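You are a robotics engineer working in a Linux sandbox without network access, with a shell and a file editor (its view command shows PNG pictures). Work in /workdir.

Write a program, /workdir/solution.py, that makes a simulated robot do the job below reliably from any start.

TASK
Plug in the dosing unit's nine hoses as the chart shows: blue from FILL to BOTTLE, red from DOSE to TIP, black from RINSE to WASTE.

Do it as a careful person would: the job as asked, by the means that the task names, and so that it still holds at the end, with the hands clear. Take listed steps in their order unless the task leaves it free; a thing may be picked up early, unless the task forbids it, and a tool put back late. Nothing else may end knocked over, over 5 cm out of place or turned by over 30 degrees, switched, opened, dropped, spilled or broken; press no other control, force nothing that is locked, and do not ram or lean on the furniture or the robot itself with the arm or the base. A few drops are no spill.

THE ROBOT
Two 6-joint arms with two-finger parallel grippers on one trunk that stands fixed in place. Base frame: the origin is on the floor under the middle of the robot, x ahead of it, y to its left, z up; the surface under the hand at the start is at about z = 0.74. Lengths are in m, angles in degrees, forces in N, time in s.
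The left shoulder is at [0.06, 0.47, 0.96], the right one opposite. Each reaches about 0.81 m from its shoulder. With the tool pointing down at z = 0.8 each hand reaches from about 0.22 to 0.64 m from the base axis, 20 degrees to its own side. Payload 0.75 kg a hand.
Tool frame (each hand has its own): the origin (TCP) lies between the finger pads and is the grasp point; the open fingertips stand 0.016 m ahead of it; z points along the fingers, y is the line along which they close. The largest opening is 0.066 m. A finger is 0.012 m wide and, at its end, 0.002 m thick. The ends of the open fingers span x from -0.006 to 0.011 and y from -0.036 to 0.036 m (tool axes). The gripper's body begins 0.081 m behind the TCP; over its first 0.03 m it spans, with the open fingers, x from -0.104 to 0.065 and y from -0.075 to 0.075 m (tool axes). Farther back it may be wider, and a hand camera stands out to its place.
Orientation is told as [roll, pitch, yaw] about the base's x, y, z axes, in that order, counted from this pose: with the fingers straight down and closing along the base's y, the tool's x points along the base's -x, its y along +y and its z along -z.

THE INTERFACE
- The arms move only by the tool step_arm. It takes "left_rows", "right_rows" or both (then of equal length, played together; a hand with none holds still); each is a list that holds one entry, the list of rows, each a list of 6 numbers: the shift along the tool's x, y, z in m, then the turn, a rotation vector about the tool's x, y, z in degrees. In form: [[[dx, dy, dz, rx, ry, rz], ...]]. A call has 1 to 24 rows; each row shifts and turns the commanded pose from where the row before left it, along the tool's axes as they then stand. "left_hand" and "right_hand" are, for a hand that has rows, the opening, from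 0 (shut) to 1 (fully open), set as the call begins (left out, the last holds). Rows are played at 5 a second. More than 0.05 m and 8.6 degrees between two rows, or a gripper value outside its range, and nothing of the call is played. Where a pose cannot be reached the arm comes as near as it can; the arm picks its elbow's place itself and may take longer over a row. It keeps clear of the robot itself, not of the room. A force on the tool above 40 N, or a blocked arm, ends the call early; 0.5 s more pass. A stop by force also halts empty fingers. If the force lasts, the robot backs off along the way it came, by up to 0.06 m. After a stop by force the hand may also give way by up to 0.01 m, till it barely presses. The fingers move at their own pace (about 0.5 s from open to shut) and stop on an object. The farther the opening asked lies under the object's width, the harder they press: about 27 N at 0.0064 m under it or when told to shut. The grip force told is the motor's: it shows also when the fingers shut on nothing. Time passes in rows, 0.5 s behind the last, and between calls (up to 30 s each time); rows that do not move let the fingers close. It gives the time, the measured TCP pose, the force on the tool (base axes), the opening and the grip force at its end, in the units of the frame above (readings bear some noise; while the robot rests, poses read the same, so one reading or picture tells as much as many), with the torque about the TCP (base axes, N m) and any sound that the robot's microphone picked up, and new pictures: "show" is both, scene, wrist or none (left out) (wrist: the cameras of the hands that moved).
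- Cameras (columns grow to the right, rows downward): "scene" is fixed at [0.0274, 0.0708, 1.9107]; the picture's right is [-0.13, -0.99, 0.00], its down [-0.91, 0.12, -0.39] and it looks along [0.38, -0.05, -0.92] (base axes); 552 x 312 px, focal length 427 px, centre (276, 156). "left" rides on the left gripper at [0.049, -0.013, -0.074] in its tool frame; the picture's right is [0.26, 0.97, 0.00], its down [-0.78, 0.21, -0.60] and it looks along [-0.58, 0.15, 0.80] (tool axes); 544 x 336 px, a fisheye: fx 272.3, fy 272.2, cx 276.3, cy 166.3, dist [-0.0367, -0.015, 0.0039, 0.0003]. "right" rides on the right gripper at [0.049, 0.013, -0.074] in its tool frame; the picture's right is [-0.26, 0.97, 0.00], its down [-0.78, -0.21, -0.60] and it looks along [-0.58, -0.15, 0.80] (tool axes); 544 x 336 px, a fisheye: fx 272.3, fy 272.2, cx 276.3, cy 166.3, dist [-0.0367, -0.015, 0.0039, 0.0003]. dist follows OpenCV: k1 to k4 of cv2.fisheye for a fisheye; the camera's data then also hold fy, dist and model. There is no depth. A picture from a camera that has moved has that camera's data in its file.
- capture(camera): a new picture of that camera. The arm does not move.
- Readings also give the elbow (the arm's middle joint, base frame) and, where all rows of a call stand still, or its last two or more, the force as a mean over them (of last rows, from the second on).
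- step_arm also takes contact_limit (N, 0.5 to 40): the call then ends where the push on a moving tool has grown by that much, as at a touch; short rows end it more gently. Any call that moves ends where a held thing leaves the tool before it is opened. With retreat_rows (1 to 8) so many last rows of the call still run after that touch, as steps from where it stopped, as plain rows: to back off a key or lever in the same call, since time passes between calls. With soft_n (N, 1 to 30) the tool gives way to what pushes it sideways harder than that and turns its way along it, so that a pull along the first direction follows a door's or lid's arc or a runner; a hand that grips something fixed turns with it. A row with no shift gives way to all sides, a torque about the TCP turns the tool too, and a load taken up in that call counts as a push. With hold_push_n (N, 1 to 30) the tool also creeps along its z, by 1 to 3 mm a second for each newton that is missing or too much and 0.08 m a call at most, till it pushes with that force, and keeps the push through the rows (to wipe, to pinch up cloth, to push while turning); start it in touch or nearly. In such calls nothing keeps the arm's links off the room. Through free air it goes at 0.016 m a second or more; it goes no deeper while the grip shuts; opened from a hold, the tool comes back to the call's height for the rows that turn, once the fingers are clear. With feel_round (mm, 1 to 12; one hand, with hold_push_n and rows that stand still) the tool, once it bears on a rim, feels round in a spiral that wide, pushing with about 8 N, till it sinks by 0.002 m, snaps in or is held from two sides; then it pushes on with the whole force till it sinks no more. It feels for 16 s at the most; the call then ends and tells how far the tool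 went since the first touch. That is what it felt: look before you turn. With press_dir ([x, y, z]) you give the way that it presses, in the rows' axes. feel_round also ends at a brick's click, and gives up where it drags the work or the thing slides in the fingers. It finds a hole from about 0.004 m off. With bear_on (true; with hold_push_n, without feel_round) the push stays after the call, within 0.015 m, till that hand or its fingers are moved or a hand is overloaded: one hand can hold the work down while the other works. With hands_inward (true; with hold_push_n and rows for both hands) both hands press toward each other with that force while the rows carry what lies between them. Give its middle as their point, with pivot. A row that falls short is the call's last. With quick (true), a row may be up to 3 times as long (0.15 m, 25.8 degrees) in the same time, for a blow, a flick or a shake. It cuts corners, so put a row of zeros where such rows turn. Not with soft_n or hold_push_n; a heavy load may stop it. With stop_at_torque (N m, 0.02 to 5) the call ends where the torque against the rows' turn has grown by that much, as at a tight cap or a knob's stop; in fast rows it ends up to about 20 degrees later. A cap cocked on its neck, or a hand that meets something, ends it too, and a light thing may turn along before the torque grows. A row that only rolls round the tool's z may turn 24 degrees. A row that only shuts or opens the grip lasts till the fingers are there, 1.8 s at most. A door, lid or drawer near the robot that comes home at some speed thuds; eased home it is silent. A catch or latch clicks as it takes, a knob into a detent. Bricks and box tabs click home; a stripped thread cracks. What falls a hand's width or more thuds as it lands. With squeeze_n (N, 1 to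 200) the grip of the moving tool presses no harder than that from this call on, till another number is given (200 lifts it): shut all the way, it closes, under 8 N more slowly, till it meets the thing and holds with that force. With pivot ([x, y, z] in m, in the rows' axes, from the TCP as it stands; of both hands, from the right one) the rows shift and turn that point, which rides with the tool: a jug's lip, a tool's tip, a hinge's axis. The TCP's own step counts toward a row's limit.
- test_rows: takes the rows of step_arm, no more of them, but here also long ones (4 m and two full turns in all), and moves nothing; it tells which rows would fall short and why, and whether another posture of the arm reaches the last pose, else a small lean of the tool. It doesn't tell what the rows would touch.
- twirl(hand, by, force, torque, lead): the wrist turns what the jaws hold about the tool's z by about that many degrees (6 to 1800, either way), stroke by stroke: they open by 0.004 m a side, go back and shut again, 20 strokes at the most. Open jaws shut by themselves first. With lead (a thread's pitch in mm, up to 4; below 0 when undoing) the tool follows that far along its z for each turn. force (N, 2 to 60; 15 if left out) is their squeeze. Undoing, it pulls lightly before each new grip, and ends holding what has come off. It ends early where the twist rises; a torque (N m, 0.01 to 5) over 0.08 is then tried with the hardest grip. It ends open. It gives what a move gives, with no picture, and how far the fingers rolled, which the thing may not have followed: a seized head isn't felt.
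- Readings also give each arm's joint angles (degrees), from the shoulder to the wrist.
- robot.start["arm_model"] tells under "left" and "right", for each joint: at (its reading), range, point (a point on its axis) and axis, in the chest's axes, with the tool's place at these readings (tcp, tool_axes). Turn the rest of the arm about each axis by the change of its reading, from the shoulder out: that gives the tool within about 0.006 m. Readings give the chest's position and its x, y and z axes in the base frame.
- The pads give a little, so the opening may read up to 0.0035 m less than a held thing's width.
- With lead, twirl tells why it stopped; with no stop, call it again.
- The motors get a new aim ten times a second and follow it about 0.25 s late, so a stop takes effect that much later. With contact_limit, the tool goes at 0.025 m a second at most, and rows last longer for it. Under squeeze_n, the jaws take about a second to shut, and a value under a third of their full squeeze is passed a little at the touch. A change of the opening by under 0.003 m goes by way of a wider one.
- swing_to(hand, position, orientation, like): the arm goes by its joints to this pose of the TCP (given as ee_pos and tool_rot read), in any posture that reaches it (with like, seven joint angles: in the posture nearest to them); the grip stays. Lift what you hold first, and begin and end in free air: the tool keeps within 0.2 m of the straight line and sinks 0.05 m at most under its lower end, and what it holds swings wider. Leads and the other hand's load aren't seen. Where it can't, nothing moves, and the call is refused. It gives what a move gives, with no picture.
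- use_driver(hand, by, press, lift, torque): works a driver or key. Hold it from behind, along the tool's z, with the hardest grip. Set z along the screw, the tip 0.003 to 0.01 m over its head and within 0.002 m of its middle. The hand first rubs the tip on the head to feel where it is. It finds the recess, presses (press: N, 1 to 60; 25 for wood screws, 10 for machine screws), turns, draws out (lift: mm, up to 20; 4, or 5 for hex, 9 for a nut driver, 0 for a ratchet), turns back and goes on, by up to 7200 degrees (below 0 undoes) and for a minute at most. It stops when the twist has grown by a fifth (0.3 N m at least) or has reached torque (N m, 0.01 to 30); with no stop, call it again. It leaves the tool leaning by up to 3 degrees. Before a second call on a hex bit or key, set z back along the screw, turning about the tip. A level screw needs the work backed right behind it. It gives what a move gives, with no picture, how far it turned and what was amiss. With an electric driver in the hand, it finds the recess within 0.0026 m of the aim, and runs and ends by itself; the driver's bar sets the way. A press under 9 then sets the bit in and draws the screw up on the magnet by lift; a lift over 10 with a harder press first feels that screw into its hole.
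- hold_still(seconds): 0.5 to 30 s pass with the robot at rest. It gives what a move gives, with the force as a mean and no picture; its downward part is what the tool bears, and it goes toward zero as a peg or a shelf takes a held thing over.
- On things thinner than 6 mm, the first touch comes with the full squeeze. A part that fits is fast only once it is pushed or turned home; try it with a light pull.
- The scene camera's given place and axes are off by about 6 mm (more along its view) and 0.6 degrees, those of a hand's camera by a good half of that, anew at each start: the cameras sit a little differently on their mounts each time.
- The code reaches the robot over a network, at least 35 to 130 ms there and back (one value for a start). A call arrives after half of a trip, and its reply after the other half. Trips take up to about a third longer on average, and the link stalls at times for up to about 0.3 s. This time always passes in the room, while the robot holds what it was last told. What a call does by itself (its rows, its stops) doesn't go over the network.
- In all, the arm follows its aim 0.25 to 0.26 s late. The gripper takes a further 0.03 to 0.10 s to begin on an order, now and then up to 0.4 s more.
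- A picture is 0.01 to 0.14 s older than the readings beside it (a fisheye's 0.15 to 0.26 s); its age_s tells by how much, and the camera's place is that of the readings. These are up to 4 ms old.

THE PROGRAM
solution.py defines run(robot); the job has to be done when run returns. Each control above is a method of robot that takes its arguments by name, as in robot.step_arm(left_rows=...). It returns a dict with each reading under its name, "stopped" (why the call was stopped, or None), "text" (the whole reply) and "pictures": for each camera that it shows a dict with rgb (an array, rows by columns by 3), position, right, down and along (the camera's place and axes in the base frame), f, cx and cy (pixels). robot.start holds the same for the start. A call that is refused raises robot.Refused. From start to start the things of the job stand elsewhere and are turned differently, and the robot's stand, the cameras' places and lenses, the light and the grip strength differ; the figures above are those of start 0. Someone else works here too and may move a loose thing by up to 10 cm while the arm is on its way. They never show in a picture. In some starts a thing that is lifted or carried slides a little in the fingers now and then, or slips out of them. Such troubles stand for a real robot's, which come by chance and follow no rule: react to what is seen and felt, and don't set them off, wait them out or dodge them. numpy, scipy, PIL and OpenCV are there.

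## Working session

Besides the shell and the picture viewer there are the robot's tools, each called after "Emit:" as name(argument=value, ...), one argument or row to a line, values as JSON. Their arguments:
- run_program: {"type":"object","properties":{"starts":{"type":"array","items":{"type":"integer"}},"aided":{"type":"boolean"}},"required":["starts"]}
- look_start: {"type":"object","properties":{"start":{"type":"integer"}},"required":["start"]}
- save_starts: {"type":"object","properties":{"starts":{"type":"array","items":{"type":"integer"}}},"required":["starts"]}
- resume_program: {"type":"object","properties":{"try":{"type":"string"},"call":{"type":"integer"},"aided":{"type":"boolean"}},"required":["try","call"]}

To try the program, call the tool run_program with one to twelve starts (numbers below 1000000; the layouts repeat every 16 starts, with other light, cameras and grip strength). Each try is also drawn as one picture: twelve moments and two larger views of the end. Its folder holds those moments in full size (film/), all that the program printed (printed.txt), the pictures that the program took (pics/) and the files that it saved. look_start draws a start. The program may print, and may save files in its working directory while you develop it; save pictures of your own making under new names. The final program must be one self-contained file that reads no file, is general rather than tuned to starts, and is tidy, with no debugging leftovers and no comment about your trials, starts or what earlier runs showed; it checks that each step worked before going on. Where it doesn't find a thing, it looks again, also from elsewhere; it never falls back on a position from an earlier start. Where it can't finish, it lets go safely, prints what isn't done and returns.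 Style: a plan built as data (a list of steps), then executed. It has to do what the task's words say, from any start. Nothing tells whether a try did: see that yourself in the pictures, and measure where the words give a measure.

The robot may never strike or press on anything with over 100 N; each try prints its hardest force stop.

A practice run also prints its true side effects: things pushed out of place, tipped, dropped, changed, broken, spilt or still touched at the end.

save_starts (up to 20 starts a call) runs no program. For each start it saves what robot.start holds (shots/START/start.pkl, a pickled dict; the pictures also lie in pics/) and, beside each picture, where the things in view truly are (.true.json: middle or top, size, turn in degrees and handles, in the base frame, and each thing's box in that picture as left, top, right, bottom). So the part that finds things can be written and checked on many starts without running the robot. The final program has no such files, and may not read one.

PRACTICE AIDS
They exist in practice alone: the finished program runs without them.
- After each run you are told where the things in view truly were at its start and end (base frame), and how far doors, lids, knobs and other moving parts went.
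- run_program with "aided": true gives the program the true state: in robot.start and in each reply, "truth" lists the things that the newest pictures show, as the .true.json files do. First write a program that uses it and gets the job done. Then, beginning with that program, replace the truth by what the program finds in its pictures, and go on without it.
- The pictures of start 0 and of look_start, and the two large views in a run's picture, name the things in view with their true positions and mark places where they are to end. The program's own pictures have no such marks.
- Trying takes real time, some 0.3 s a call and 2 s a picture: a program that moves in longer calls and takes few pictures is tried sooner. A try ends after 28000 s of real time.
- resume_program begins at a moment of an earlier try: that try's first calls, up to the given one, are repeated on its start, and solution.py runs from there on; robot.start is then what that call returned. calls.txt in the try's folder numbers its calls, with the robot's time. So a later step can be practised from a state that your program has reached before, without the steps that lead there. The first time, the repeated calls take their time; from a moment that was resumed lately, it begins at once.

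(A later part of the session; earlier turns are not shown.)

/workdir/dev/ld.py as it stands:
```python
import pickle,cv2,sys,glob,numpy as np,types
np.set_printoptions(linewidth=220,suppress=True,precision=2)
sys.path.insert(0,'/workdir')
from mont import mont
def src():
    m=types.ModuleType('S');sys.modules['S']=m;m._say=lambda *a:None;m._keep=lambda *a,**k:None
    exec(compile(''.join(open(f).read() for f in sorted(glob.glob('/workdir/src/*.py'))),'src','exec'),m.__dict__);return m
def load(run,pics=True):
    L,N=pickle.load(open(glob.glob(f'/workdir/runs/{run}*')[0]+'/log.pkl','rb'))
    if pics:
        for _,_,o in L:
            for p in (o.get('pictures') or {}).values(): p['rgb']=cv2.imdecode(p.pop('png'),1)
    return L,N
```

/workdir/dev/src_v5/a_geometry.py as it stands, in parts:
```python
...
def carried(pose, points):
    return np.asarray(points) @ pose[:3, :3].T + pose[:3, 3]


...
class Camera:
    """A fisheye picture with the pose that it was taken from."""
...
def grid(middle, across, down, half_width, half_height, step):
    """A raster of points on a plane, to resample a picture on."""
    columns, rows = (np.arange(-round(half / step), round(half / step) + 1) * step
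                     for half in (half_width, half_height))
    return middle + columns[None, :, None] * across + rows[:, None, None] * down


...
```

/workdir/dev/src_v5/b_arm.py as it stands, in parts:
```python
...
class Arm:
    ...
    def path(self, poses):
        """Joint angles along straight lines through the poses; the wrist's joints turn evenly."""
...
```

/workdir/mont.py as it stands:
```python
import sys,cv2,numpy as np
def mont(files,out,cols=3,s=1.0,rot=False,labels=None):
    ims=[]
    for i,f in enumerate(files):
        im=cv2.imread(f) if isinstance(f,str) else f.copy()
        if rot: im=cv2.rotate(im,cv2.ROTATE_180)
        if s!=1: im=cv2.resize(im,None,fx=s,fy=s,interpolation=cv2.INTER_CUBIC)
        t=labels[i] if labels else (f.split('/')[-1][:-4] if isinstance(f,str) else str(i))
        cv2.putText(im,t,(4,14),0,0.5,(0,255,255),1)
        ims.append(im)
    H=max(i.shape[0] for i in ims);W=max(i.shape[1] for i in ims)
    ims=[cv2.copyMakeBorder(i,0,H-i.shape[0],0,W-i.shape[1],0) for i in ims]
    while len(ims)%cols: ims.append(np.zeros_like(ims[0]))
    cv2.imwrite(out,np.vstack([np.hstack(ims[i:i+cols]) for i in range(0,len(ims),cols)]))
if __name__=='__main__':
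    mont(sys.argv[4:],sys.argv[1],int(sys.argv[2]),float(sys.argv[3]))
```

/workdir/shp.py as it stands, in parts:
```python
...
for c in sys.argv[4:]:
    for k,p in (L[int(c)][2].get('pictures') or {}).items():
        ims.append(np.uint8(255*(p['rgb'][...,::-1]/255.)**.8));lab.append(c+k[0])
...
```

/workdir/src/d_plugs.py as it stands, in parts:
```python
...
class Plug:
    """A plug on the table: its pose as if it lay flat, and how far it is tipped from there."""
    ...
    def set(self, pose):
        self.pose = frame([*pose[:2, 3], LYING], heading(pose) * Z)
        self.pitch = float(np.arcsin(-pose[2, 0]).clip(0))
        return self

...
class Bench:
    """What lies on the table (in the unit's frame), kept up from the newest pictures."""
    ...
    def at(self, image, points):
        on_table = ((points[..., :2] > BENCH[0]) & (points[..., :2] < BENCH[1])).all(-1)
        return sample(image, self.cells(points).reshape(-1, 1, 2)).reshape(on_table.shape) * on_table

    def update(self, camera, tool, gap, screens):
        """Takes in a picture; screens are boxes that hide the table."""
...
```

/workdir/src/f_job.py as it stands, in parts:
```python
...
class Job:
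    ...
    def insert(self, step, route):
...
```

View /workdir/v/t0.png

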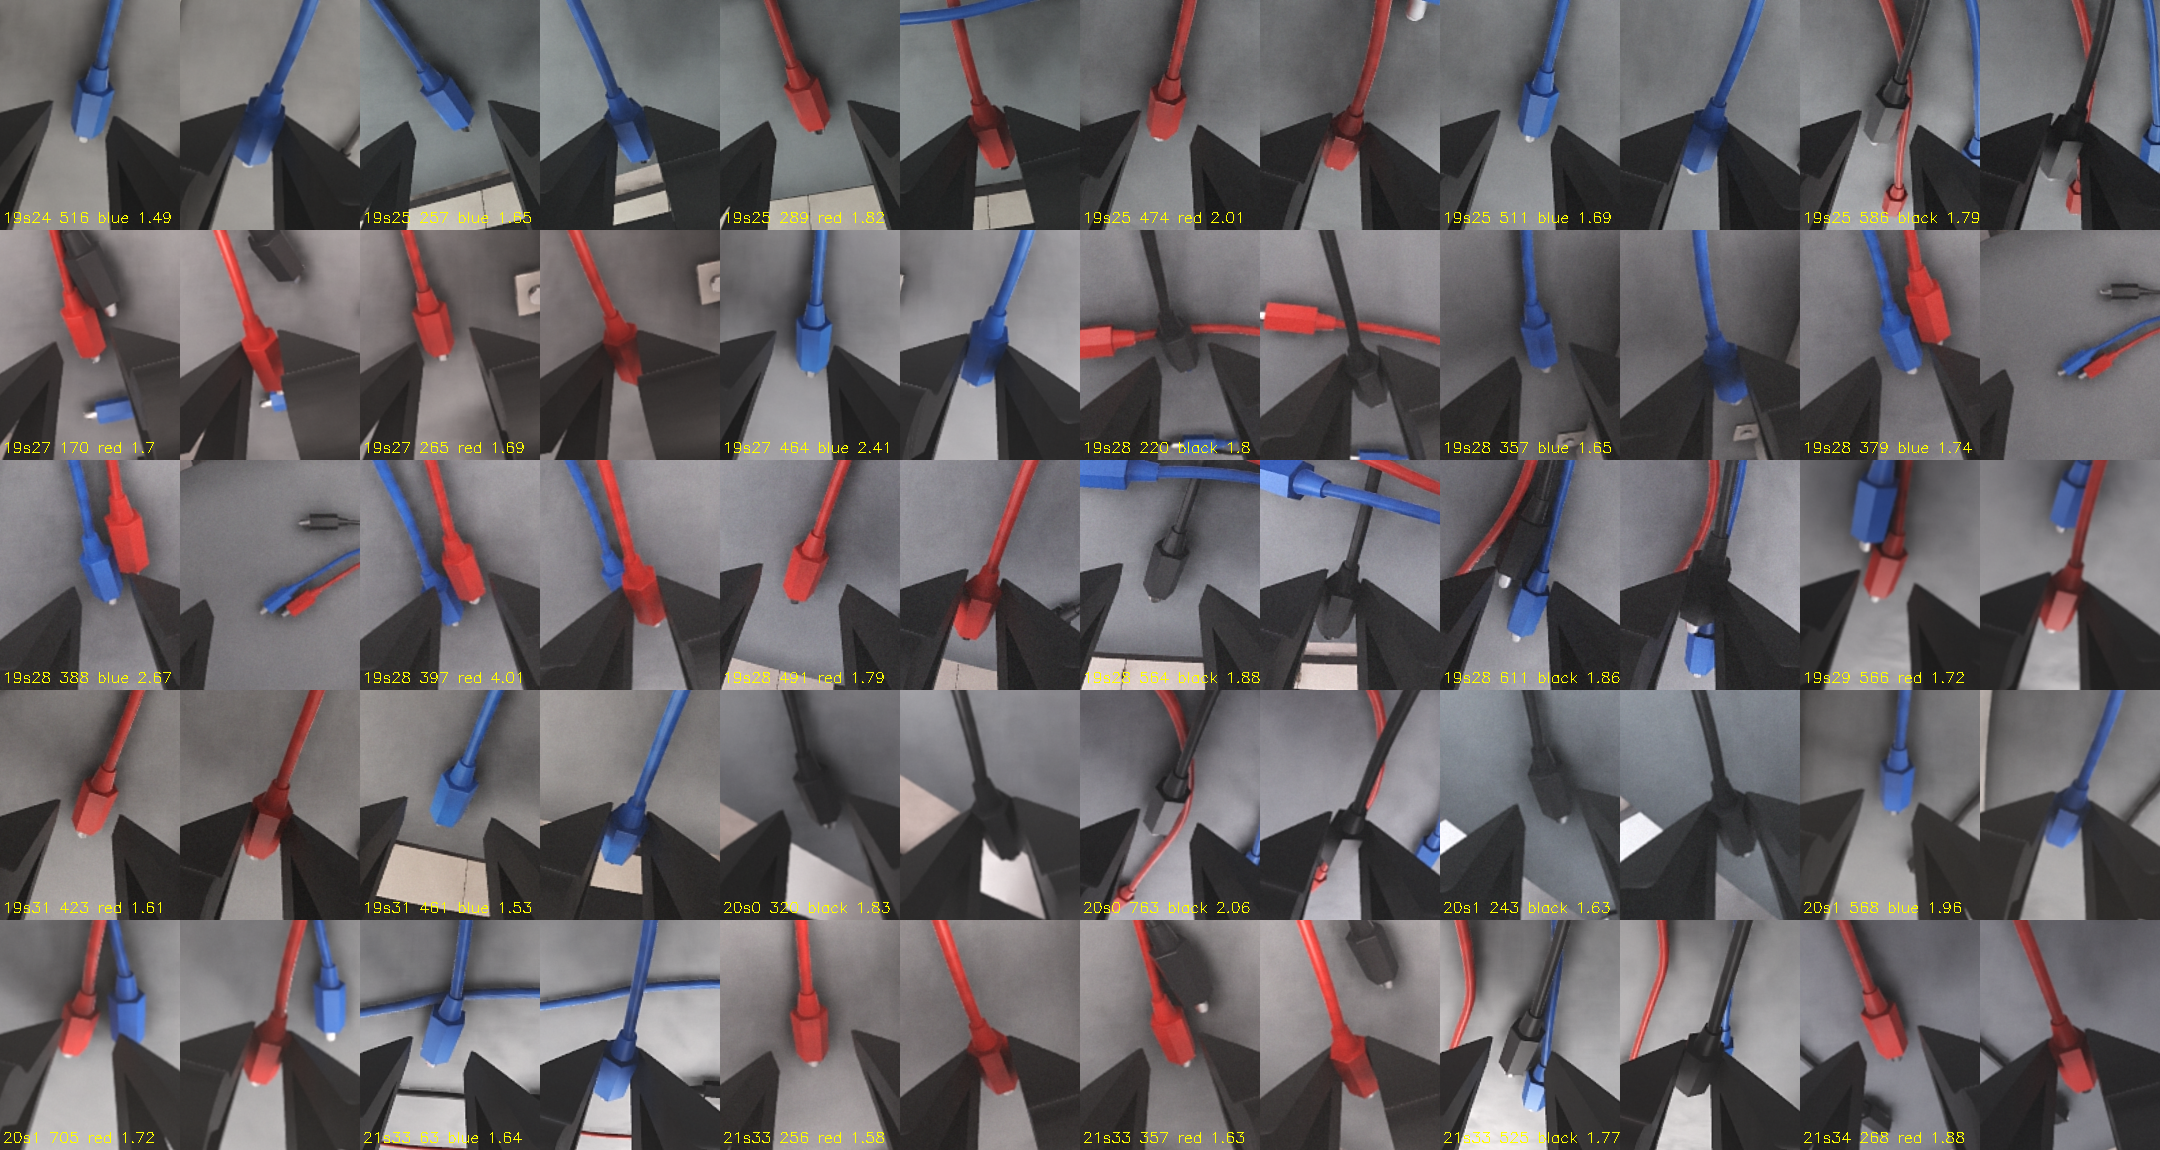

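View /workdir/v/t1.png

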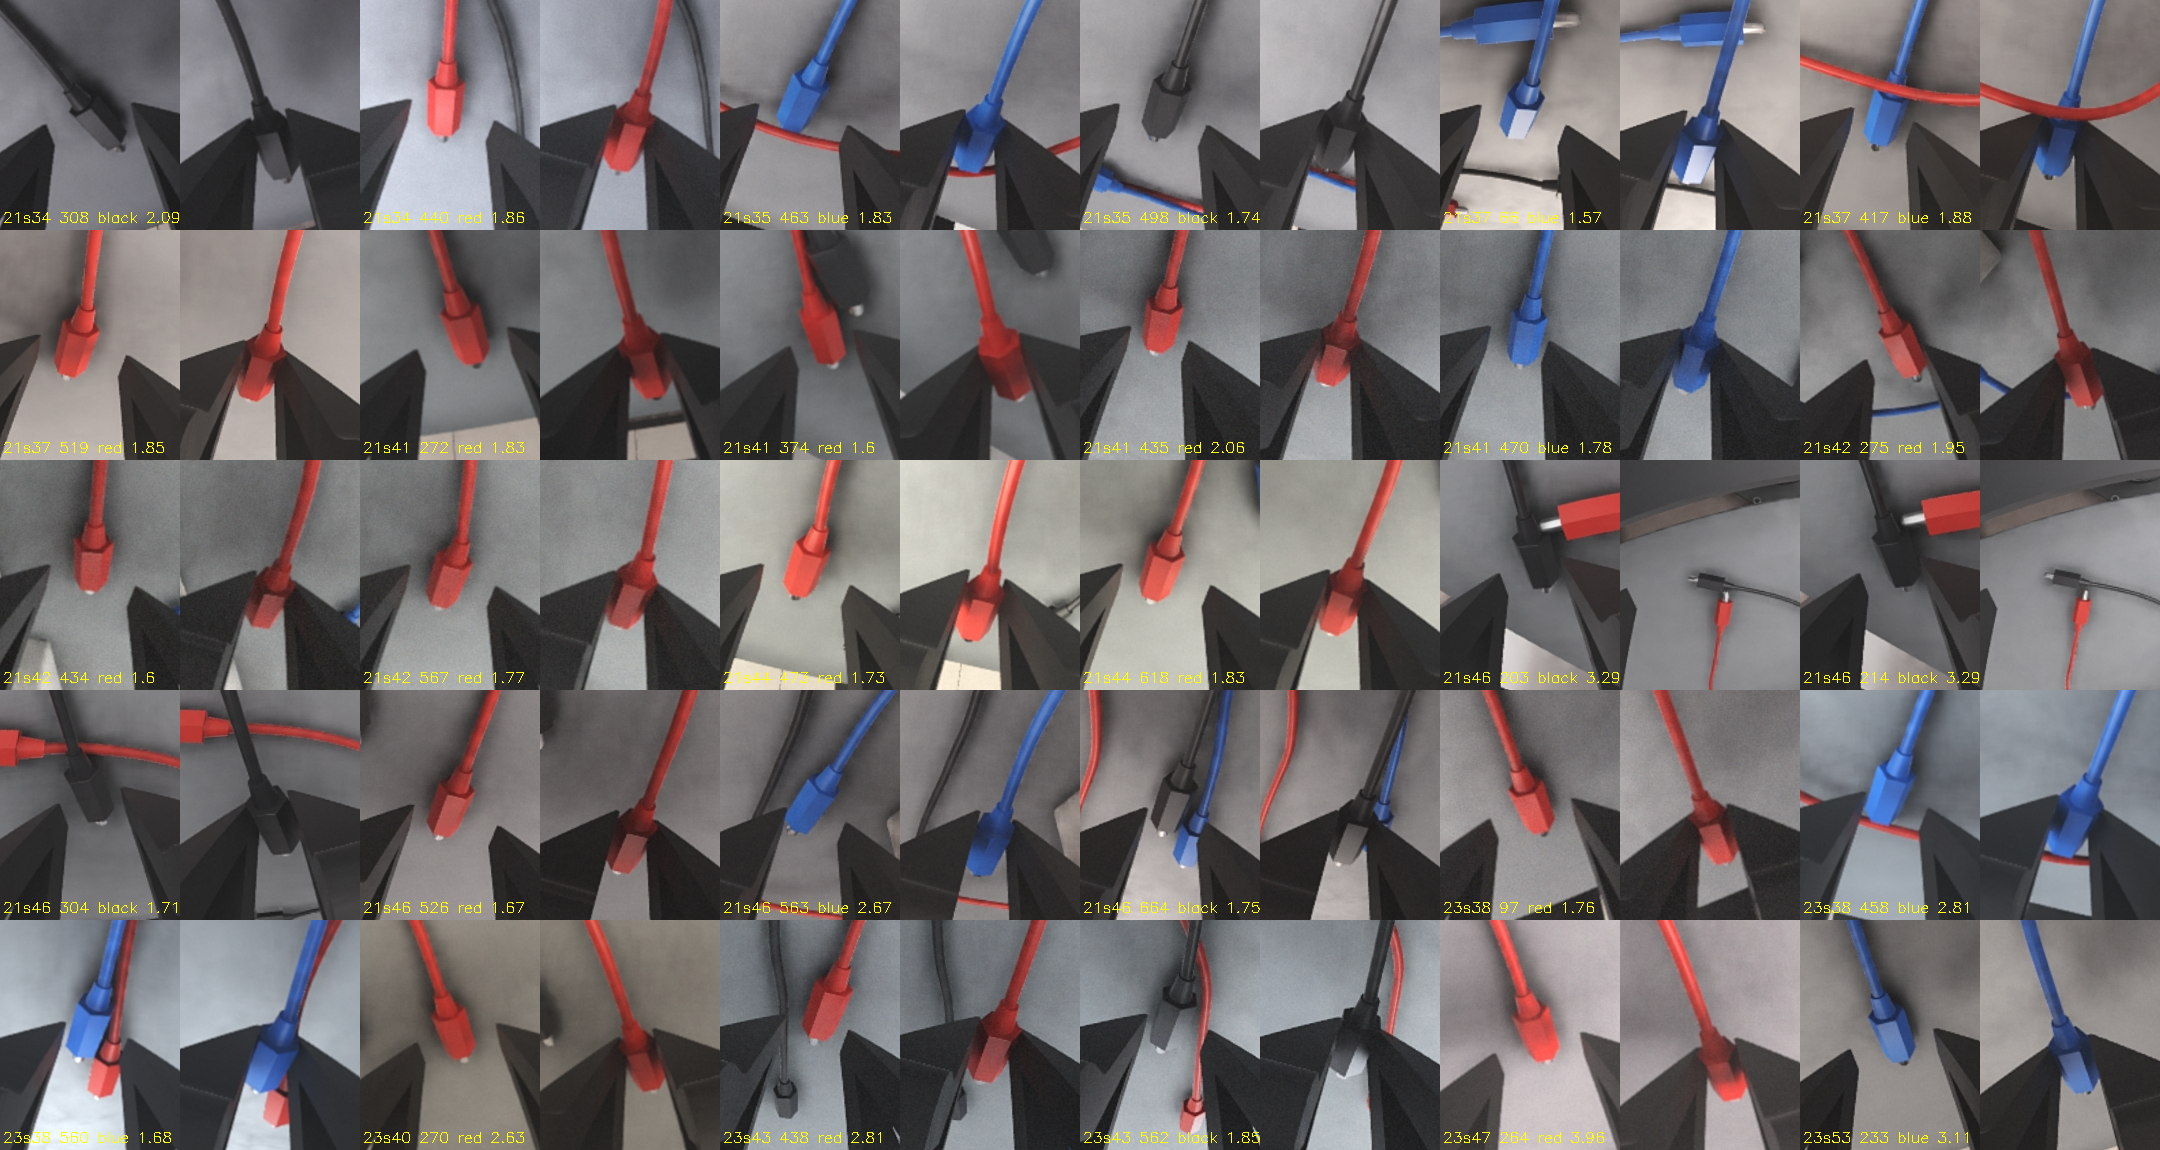

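```bash
cd /workdir && cat shp.py; for r in 020_start0 022_start37 023_start38; do echo $r; grep -n "TROUBLE\|inspect.*False" runs/$r*/dbg.txt | cut -c1-130 | head -24; done; cat > t56.py <<'E'
import sys,re,glob;sys.path.insert(0,'dev')
from ld import *
tiles=[]
for run in ('020_start0','022_start37','023_start38'):
    L,N=load(run)
    I=[(c,k) for kind,c,k in N if kind=='inspect'][:3]
    for c,k in I:
        t=cv2.resize(L[c][2]['pictures'][k['side']]['rgb'],None,fx=1.3,fy=1.3); cv2.putText(t,f'{run} {c}',(2,20),0,0.6,(255,255,0),1); tiles.append(t)
cv2.imwrite('v/a.png',np.vstack([np.hstack(tiles[i:i+3]) for i in range(0,9,3)])[...,::-1])
E
python3 t56.py
```

```text
import sys;sys.path.insert(0,'dev')
from ld import *
L,N=load(sys.argv[1]);ims=[];lab=[]
for c in sys.argv[4:]:
    for k,p in (L[int(c)][2].get('pictures') or {}).items():
        ims.append(np.uint8(255*(p['rgb'][...,::-1]/255.)**.8));lab.append(c+k[0])
mont(ims,'v/a.png',int(sys.argv[2]),float(sys.argv[3]),labels=lab)
020_start0
57:[84 197.1] TROUBLE forced drop
73:[109 290.3] TROUBLE no blue plug lies where it can be taken
90:[129 375.4] TROUBLE no blue plug lies where it can be taken
210:[263 600.4] TROUBLE forced drop
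253:[312 680.4] TROUBLE forced drop
397:[471 951.1] TROUBLE forced drop
413:[494 1033.7] TROUBLE no blue plug lies where it can be taken
425:[508 1057.5] TROUBLE forced drop
462:[552 1134.0] TROUBLE forced drop
502:[600 1237.6] TROUBLE the plug is no longer where it lay
520:[627 1343.3] TROUBLE no blue plug lies where it can be taken
522:[627 1343.3] TROUBLE no blue hose lies where it can be taken
635:[756 1571.7] TROUBLE forced drop
674:[801 1645.6] TROUBLE forced drop
714:[851 1720.3] TROUBLE forced drop
758:[889 1785.5] inspect 15 0.94 False
777:[907 1866.1] TROUBLE no blue plug lies where it can be taken
795:[928 1960.4] TROUBLE no blue plug lies where it can be taken
797:[928 1960.4] TROUBLE no blue hose lies where it can be taken
813:[933 1980.0] inspect 15 0.93 False
834:[956 2085.3] TROUBLE no blue plug lies where it can be taken
852:[976 2174.9] TROUBLE no blue plug lies where it can be taken
854:[976 2174.9] TROUBLE no blue hose lies where it can be taken
870:[981 2194.7] inspect 15 0.93 False
022_start37
52:[88 213.1] TROUBLE the fingers did not get round the plug
694:[869 1737.9] TROUBLE no blue plug lies where it can be taken
711:[891 1839.2] TROUBLE no blue plug lies where it can be taken
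713:[891 1839.2] TROUBLE no blue hose lies where it can be taken
717:[892 1843.5] inspect 9 0.74 False
748:[918 1958.7] TROUBLE no blue plug lies where it can be taken
765:[940 2060.9] TROUBLE no blue plug lies where it can be taken
767:[940 2060.9] TROUBLE no blue hose lies where it can be taken
771:[941 2065.3] inspect 9 0.76 False
802:[967 2179.8] TROUBLE no blue plug lies where it can be taken
819:[989 2282.0] TROUBLE no blue plug lies where it can be taken
821:[989 2282.0] TROUBLE no blue hose lies where it can be taken
825:[990 2286.5] inspect 9 0.74 False
856:[1016 2401.4] TROUBLE no blue plug lies where it can be taken
873:[1038 2502.4] TROUBLE no blue plug lies where it can be taken
875:[1038 2502.4] TROUBLE no blue hose lies where it can be taken
879:[1039 2506.7] inspect 9 0.73 False
023_start38
549:[591 993.9] TROUBLE the left hand does not hold a plug
565:[619 1101.3] TROUBLE no blue plug lies where it can be taken
614:[676 1247.9] TROUBLE no blue plug lies where it can be taken
616:[676 1247.9] TROUBLE no blue hose lies where it can be taken
620:[677 1252.1] inspect 9 0.93 False
651:[704 1367.2] TROUBLE no blue plug lies where it can be taken
668:[726 1467.1] TROUBLE no blue plug lies where it can be taken
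670:[726 1467.1] TROUBLE no blue hose lies where it can be taken
674:[727 1471.4] inspect 9 0.93 False
705:[753 1584.9] TROUBLE no blue plug lies where it can be taken
722:[775 1684.3] TROUBLE no blue plug lies where it can be taken
724:[775 1684.3] TROUBLE no blue hose lies where it can be taken
728:[776 1688.5] inspect 9 0.93 False
759:[802 1801.1] TROUBLE no blue plug lies where it can be taken
776:[824 1901.0] TROUBLE no blue plug lies where it can be taken
778:[824 1901.0] TROUBLE no blue hose lies where it can be taken
782:[825 1905.2] inspect 9 0.92 False
```

View /workdir/v/a.png

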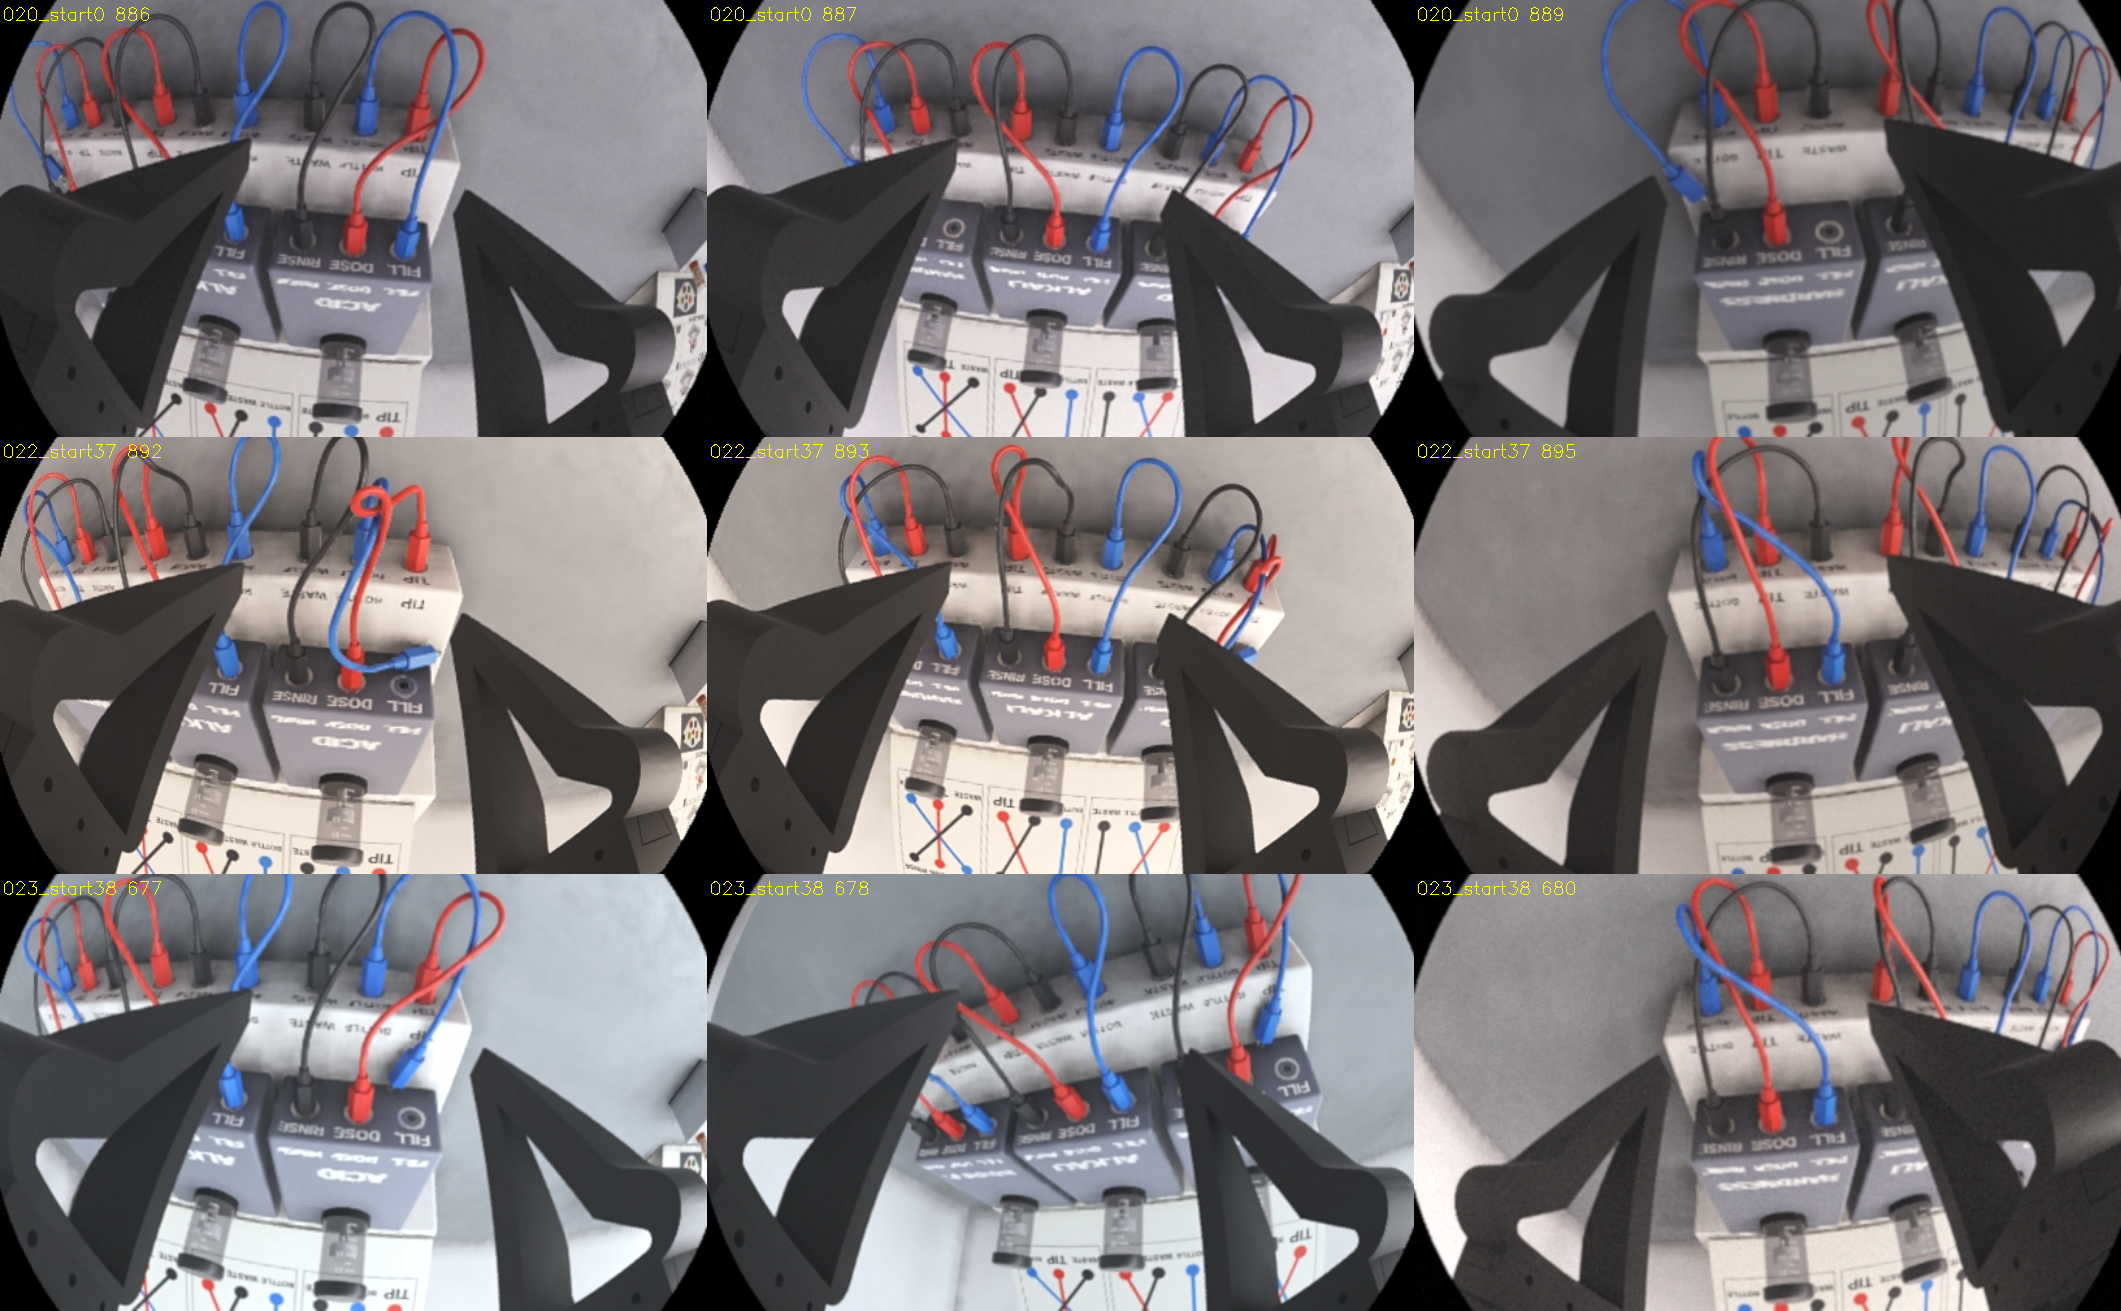

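```bash
cd /workdir && cat > t57.py <<'E'
import sys,re,glob,pickle;sys.path.insert(0,'dev')
from ld import *
S=src(); S.Bench.plugs_in=lambda *a:[]
out=[]
for d in sorted(glob.glob('runs/0[12]*')):
    run=d.split('/')[1]
    if run<'019': continue
    L,N=load(run)
    last=None
    for kind,c,k in N:
        if kind=='look': last=(c,k)
        if kind=='plug':
            b=S.Bench(); lc,lk=last
            b.update(S.Camera(dict(L[lc][2]['pictures'][lk['side']]),lk['pose']),lk['tool'],0.066,lk['seated'])
            P=S.Plug(k['colour'],1,1).set(k['plug'])
            G=S.carried(P.pose,S.grid(np.zeros(3),S.Y,S.X,0.04,0.04,0.001))
            out.append((run,c,k['colour'],{col:b.at(b.maps[col],G) for col in S.COLOURS}))
pickle.dump(out,open('dev/rooms.pkl','wb')); print(len(out))
E
time python3 t57.py; cat > t58.py <<'E'
import pickle,numpy as np,cv2
out=pickle.load(open('dev/rooms.pkl','rb')); tiles=[]
for run,c,col,M in out:
    r=[]
    for s in (1,-1):
        best=30
        for o in M:
            A=M[o][40-12:40+13:3][:,40+s*np.arange(6,30)]>0.5
            sides=np.arange(6,30)
            if o==col: A&=((np.cumsum(~A,1)>0)|(sides>19))&(sides>=9)
            best=min(best,sides[A.any(0)].min(initial=30))
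        r.append(best)
    if min(r)<14:
        im=np.dstack([1-M['red']-M['black'],1-M['red']-M['blue']-M['black'],1-M['blue']-M['black']]).clip(0,1)[::-1,::-1]
        t=cv2.resize(np.uint8(im*255),None,fx=2.6,fy=2.6); cv2.rectangle(t,(104-18,104-31),(104+20,104+33),(0,200,0),1)
        cv2.putText(t,f'{run[1:3]}s{run[9:]} {c} {col} {r[0]},{r[1]}',(2,14),0,0.45,(0,120,0),1); t[-1]=0; t[:,-1]=0; tiles.append(t)
print(len(tiles)); T=tiles+[np.zeros_like(tiles[0])]*(-len(tiles)%10)
cv2.imwrite('v/a.png',np.vstack([np.hstack(T[i:i+10]) for i in range(0,len(T),10)]))
E
python3 t58.py
```

```text
534
52
real	3m37.974s
user	4m5.575s
sys	0m1.517s
```

View /workdir/v/a.png

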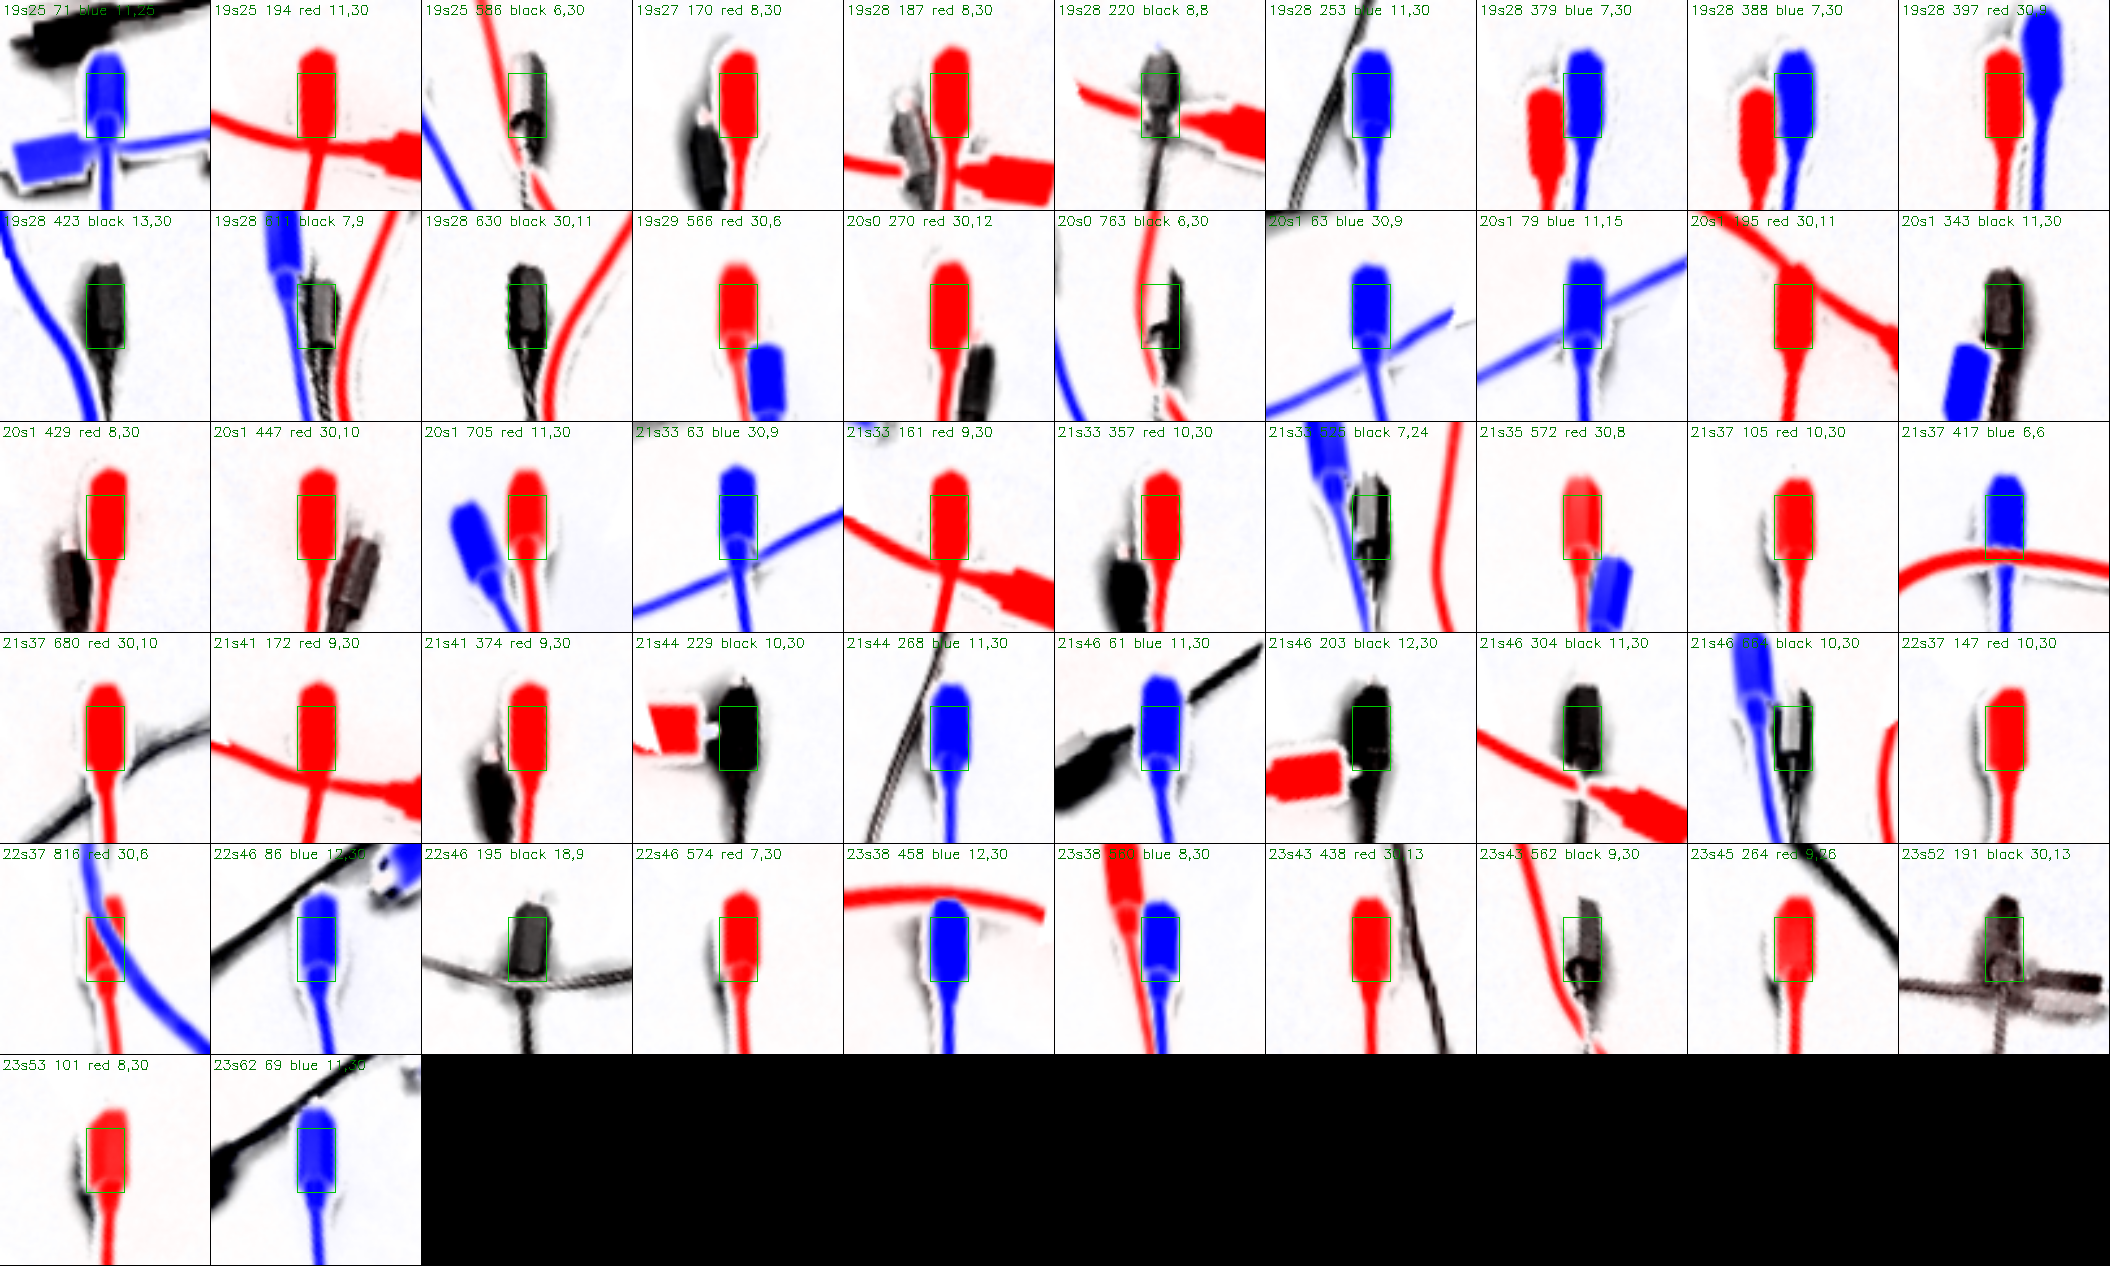

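```bash
cd /workdir && cp -r src dev/src_v6 && for x in 019_start25:586 019_start28:611 020_start0:763 023_start43:562 021_start33:525 021_start46:664 023_start38:560 019_start28:397 019_start27:170; do r=${x%:*}; c=${x#*:}; echo $x; grep -A22 "^\[$c .*relocate" runs/$r*/dbg.txt | grep "down\|held\|TROUBLE" | head -4 | cut -c1-170; done; cat dev/ed.py
```

```text
019_start25:586
[593 990.9]   down -0.83 [-1.04  0.58 -0.  ] [ 2.6 -4.5  2.1]
[595 994.6]   held [-1.9   0.2  10.41] off [ 0.28  0.2   0.82  6.69 -1.27 -0.06] scores 0.35 0.35  12.7
[596 999.3]   held [-1.94  0.18 10.33] off [ 0.02 -0.02  0.09  5.58 -0.42 -0.  ] scores 0.34 0.36  12.5
[597 1001.0]   held [-1.67  0.21 10.17] off [-0.29  0.01  0.16  5.96 -0.07  0.07] scores 0.35 0.36  12.5
019_start28:611
[619 1095.5]   down 1.18 [0.43 0.04 0.  ] [-0.3 -0.8  1.8]
[621 1099.3]   held [ 5.69 -0.21 10.41] off [ -3.73  -0.21  -5.46  -4.64 -18.7   -0.56] scores 0.1 0.23 SLID 11.4
[621 1099.3] TROUBLE the plug sits too askew in the fingers
[636 1126.2]   down 1.57 [ 0.11 -1.6   0.07] [-1.3  0.8  1.5]
020_start0:763
[769 1594.5]   down 1.22 [-0.85 -3.63  0.  ] [ 1.  -0.5 -0.9]
[771 1598.4]   held [-0.13 -0.02 11.1 ] off [-1.65 -0.02 -0.21  7.21  1.31  0.  ] scores 0.27 0.29  12.7
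[772 1603.0]   held [ 0.13 -0.07 11.26] off [-0.16 -0.04 -0.26  5.76  1.2   0.02] scores 0.3 0.35  12.7
[773 1604.7]   held [ 0.03 -0.05 11.28] off [-0.06 -0.03 -0.24  5.96  0.9  -0.04] scores 0.33 0.35  12.7
023_start43:562
[569 932.8]   down 2.07 [ 2.14 -0.36  0.57] [ 2.5 -3.7  3. ]
[571 936.7]   held [ 1.89 -0.13 12.09] off [ 0.17 -0.13 -0.88 -1.35 -1.3   0.41] scores 0.33 0.35  11.4
[572 941.2]   held [ 1.95  0.   12.1 ] off [-0.05  0.13 -0.04 -0.24  0.19  0.34] scores 0.34 0.35  11.4
[573 942.8]   held [ 1.74  0.02 12.33] off [ 0.24  0.14 -0.16 -0.63  0.04  0.3 ] scores 0.35 0.37  11.4
021_start33:525
[530 898.5]   down 1.28 [2.19 0.05 0.  ] [ 1.8 -1.8  1.9]
[532 902.4]   held [ 1.31  0.16 11.93] off [ 0.65  0.16 -0.39  2.93  1.96 -0.07] scores 0.42 0.42  11.5
[533 907.6]   held [ 1.38  0.13 11.93] off [-0.06 -0.03 -0.02  1.22 -0.32  0.28] scores 0.32 0.36  11.4
[534 909.2]   held [ 1.52  0.13 11.86] off [-0.22 -0.04 -0.03  1.15 -0.69  0.27] scores 0.35 0.37  11.4
021_start46:664
[670 1460.9]   down 3.25 [ 0.5  -1.09  1.75] [-3.2  4.6  2.6]
[672 1464.8]   held [ 1.59 -0.22 14.05] off [-0.46 -0.22 -0.72  2.8   0.39  0.02] scores 0.35 0.37  13.0
[673 1470.1]   held [ 1.62 -0.26 14.23] off [ 0.03 -0.04 -0.19  1.91 -0.27  0.14] scores 0.35 0.36  13.0
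[674 1472.7]   held [ 1.61 -0.16 14.27] off [ 0.06  0.06 -0.22  2.75 -0.51  0.05] scores 0.37 0.37  13.0
023_start38:560
[567 950.8]   down -0.37 [0.39 2.66 0.  ] [-0.4  0.4 -0.9]
[569 959.2]   held [-0.04  0.05  9.65] off [-0.41  0.05  2.78 -9.99  2.03  0.  ] scores 0.35 0.39 SLID 11.9
[570 964.6]   held [-0.26 -0.01  9.91] off [ 0.31 -0.05 -0.16  8.62 -0.44  0.04] scores 0.39 0.39  11.9
[571 967.3]   held [-0.26  0.08  9.9 ] off [ 0.3   0.03 -0.15 13.33 -0.28  0.11] scores 0.36 0.36  11.9
019_start28:397
[399 725.4]   down 3.46 [1.58 1.39 1.96] [-3.4 -1.4 -0.6]
[401 729.2]   held [ 1.48  0.21 14.36] off [ 0.6   0.21 -0.76 -3.22  0.84 -0.23] scores 0.44 0.46  11.4
[402 733.8]   held [ 1.41  0.22 14.57] off [ 0.14  0.01 -0.18 -2.54 -0.54 -0.31] scores 0.45 0.45  11.4
[403 736.3]   held [ 1.44  0.24 14.51] off [ 0.09  0.02 -0.12 -1.56 -0.49 -0.23] scores 0.42 0.43  11.4
019_start27:170
[175 329.7]   down -0.42 [-1.1   2.54  0.  ] [-2.1 -2.4  0.9]
[177 333.6]   held [-1.16 -0.11 11.51] off [-0.61 -0.11  0.78 -2.76 -0.95 -0.05] scores 0.34 0.36  12.6
[178 339.2]   held [-0.96 -0.08 11.41] off [-0.23  0.03  0.04 -2.45 -0.74 -0.18] scores 0.32 0.33  12.6
[179 341.9]   held [-0.95 -0.07 11.28] off [-0.28  0.03  0.16 -2.5  -0.34 -0.19] scores 0.32 0.34  12.3
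def sub(f,a,b,cnt=1):
    s=open(f).read();assert s.count(a)>=1,(f,a[:60]);open(f,'w').write(s.replace(a,b) if cnt==0 else s.replace(a,b,cnt))
def between(f,a,b,new):
    s=open(f).read();i=s.index(a);j=s.index(b,i);open(f,'w').write(s[:i]+new+s[j:])
A,B,C,D,E,F=('/workdir/src/'+n+'.py' for n in 'a_geometry b_arm c_calibration d_plugs e_hand f_job'.split())
```

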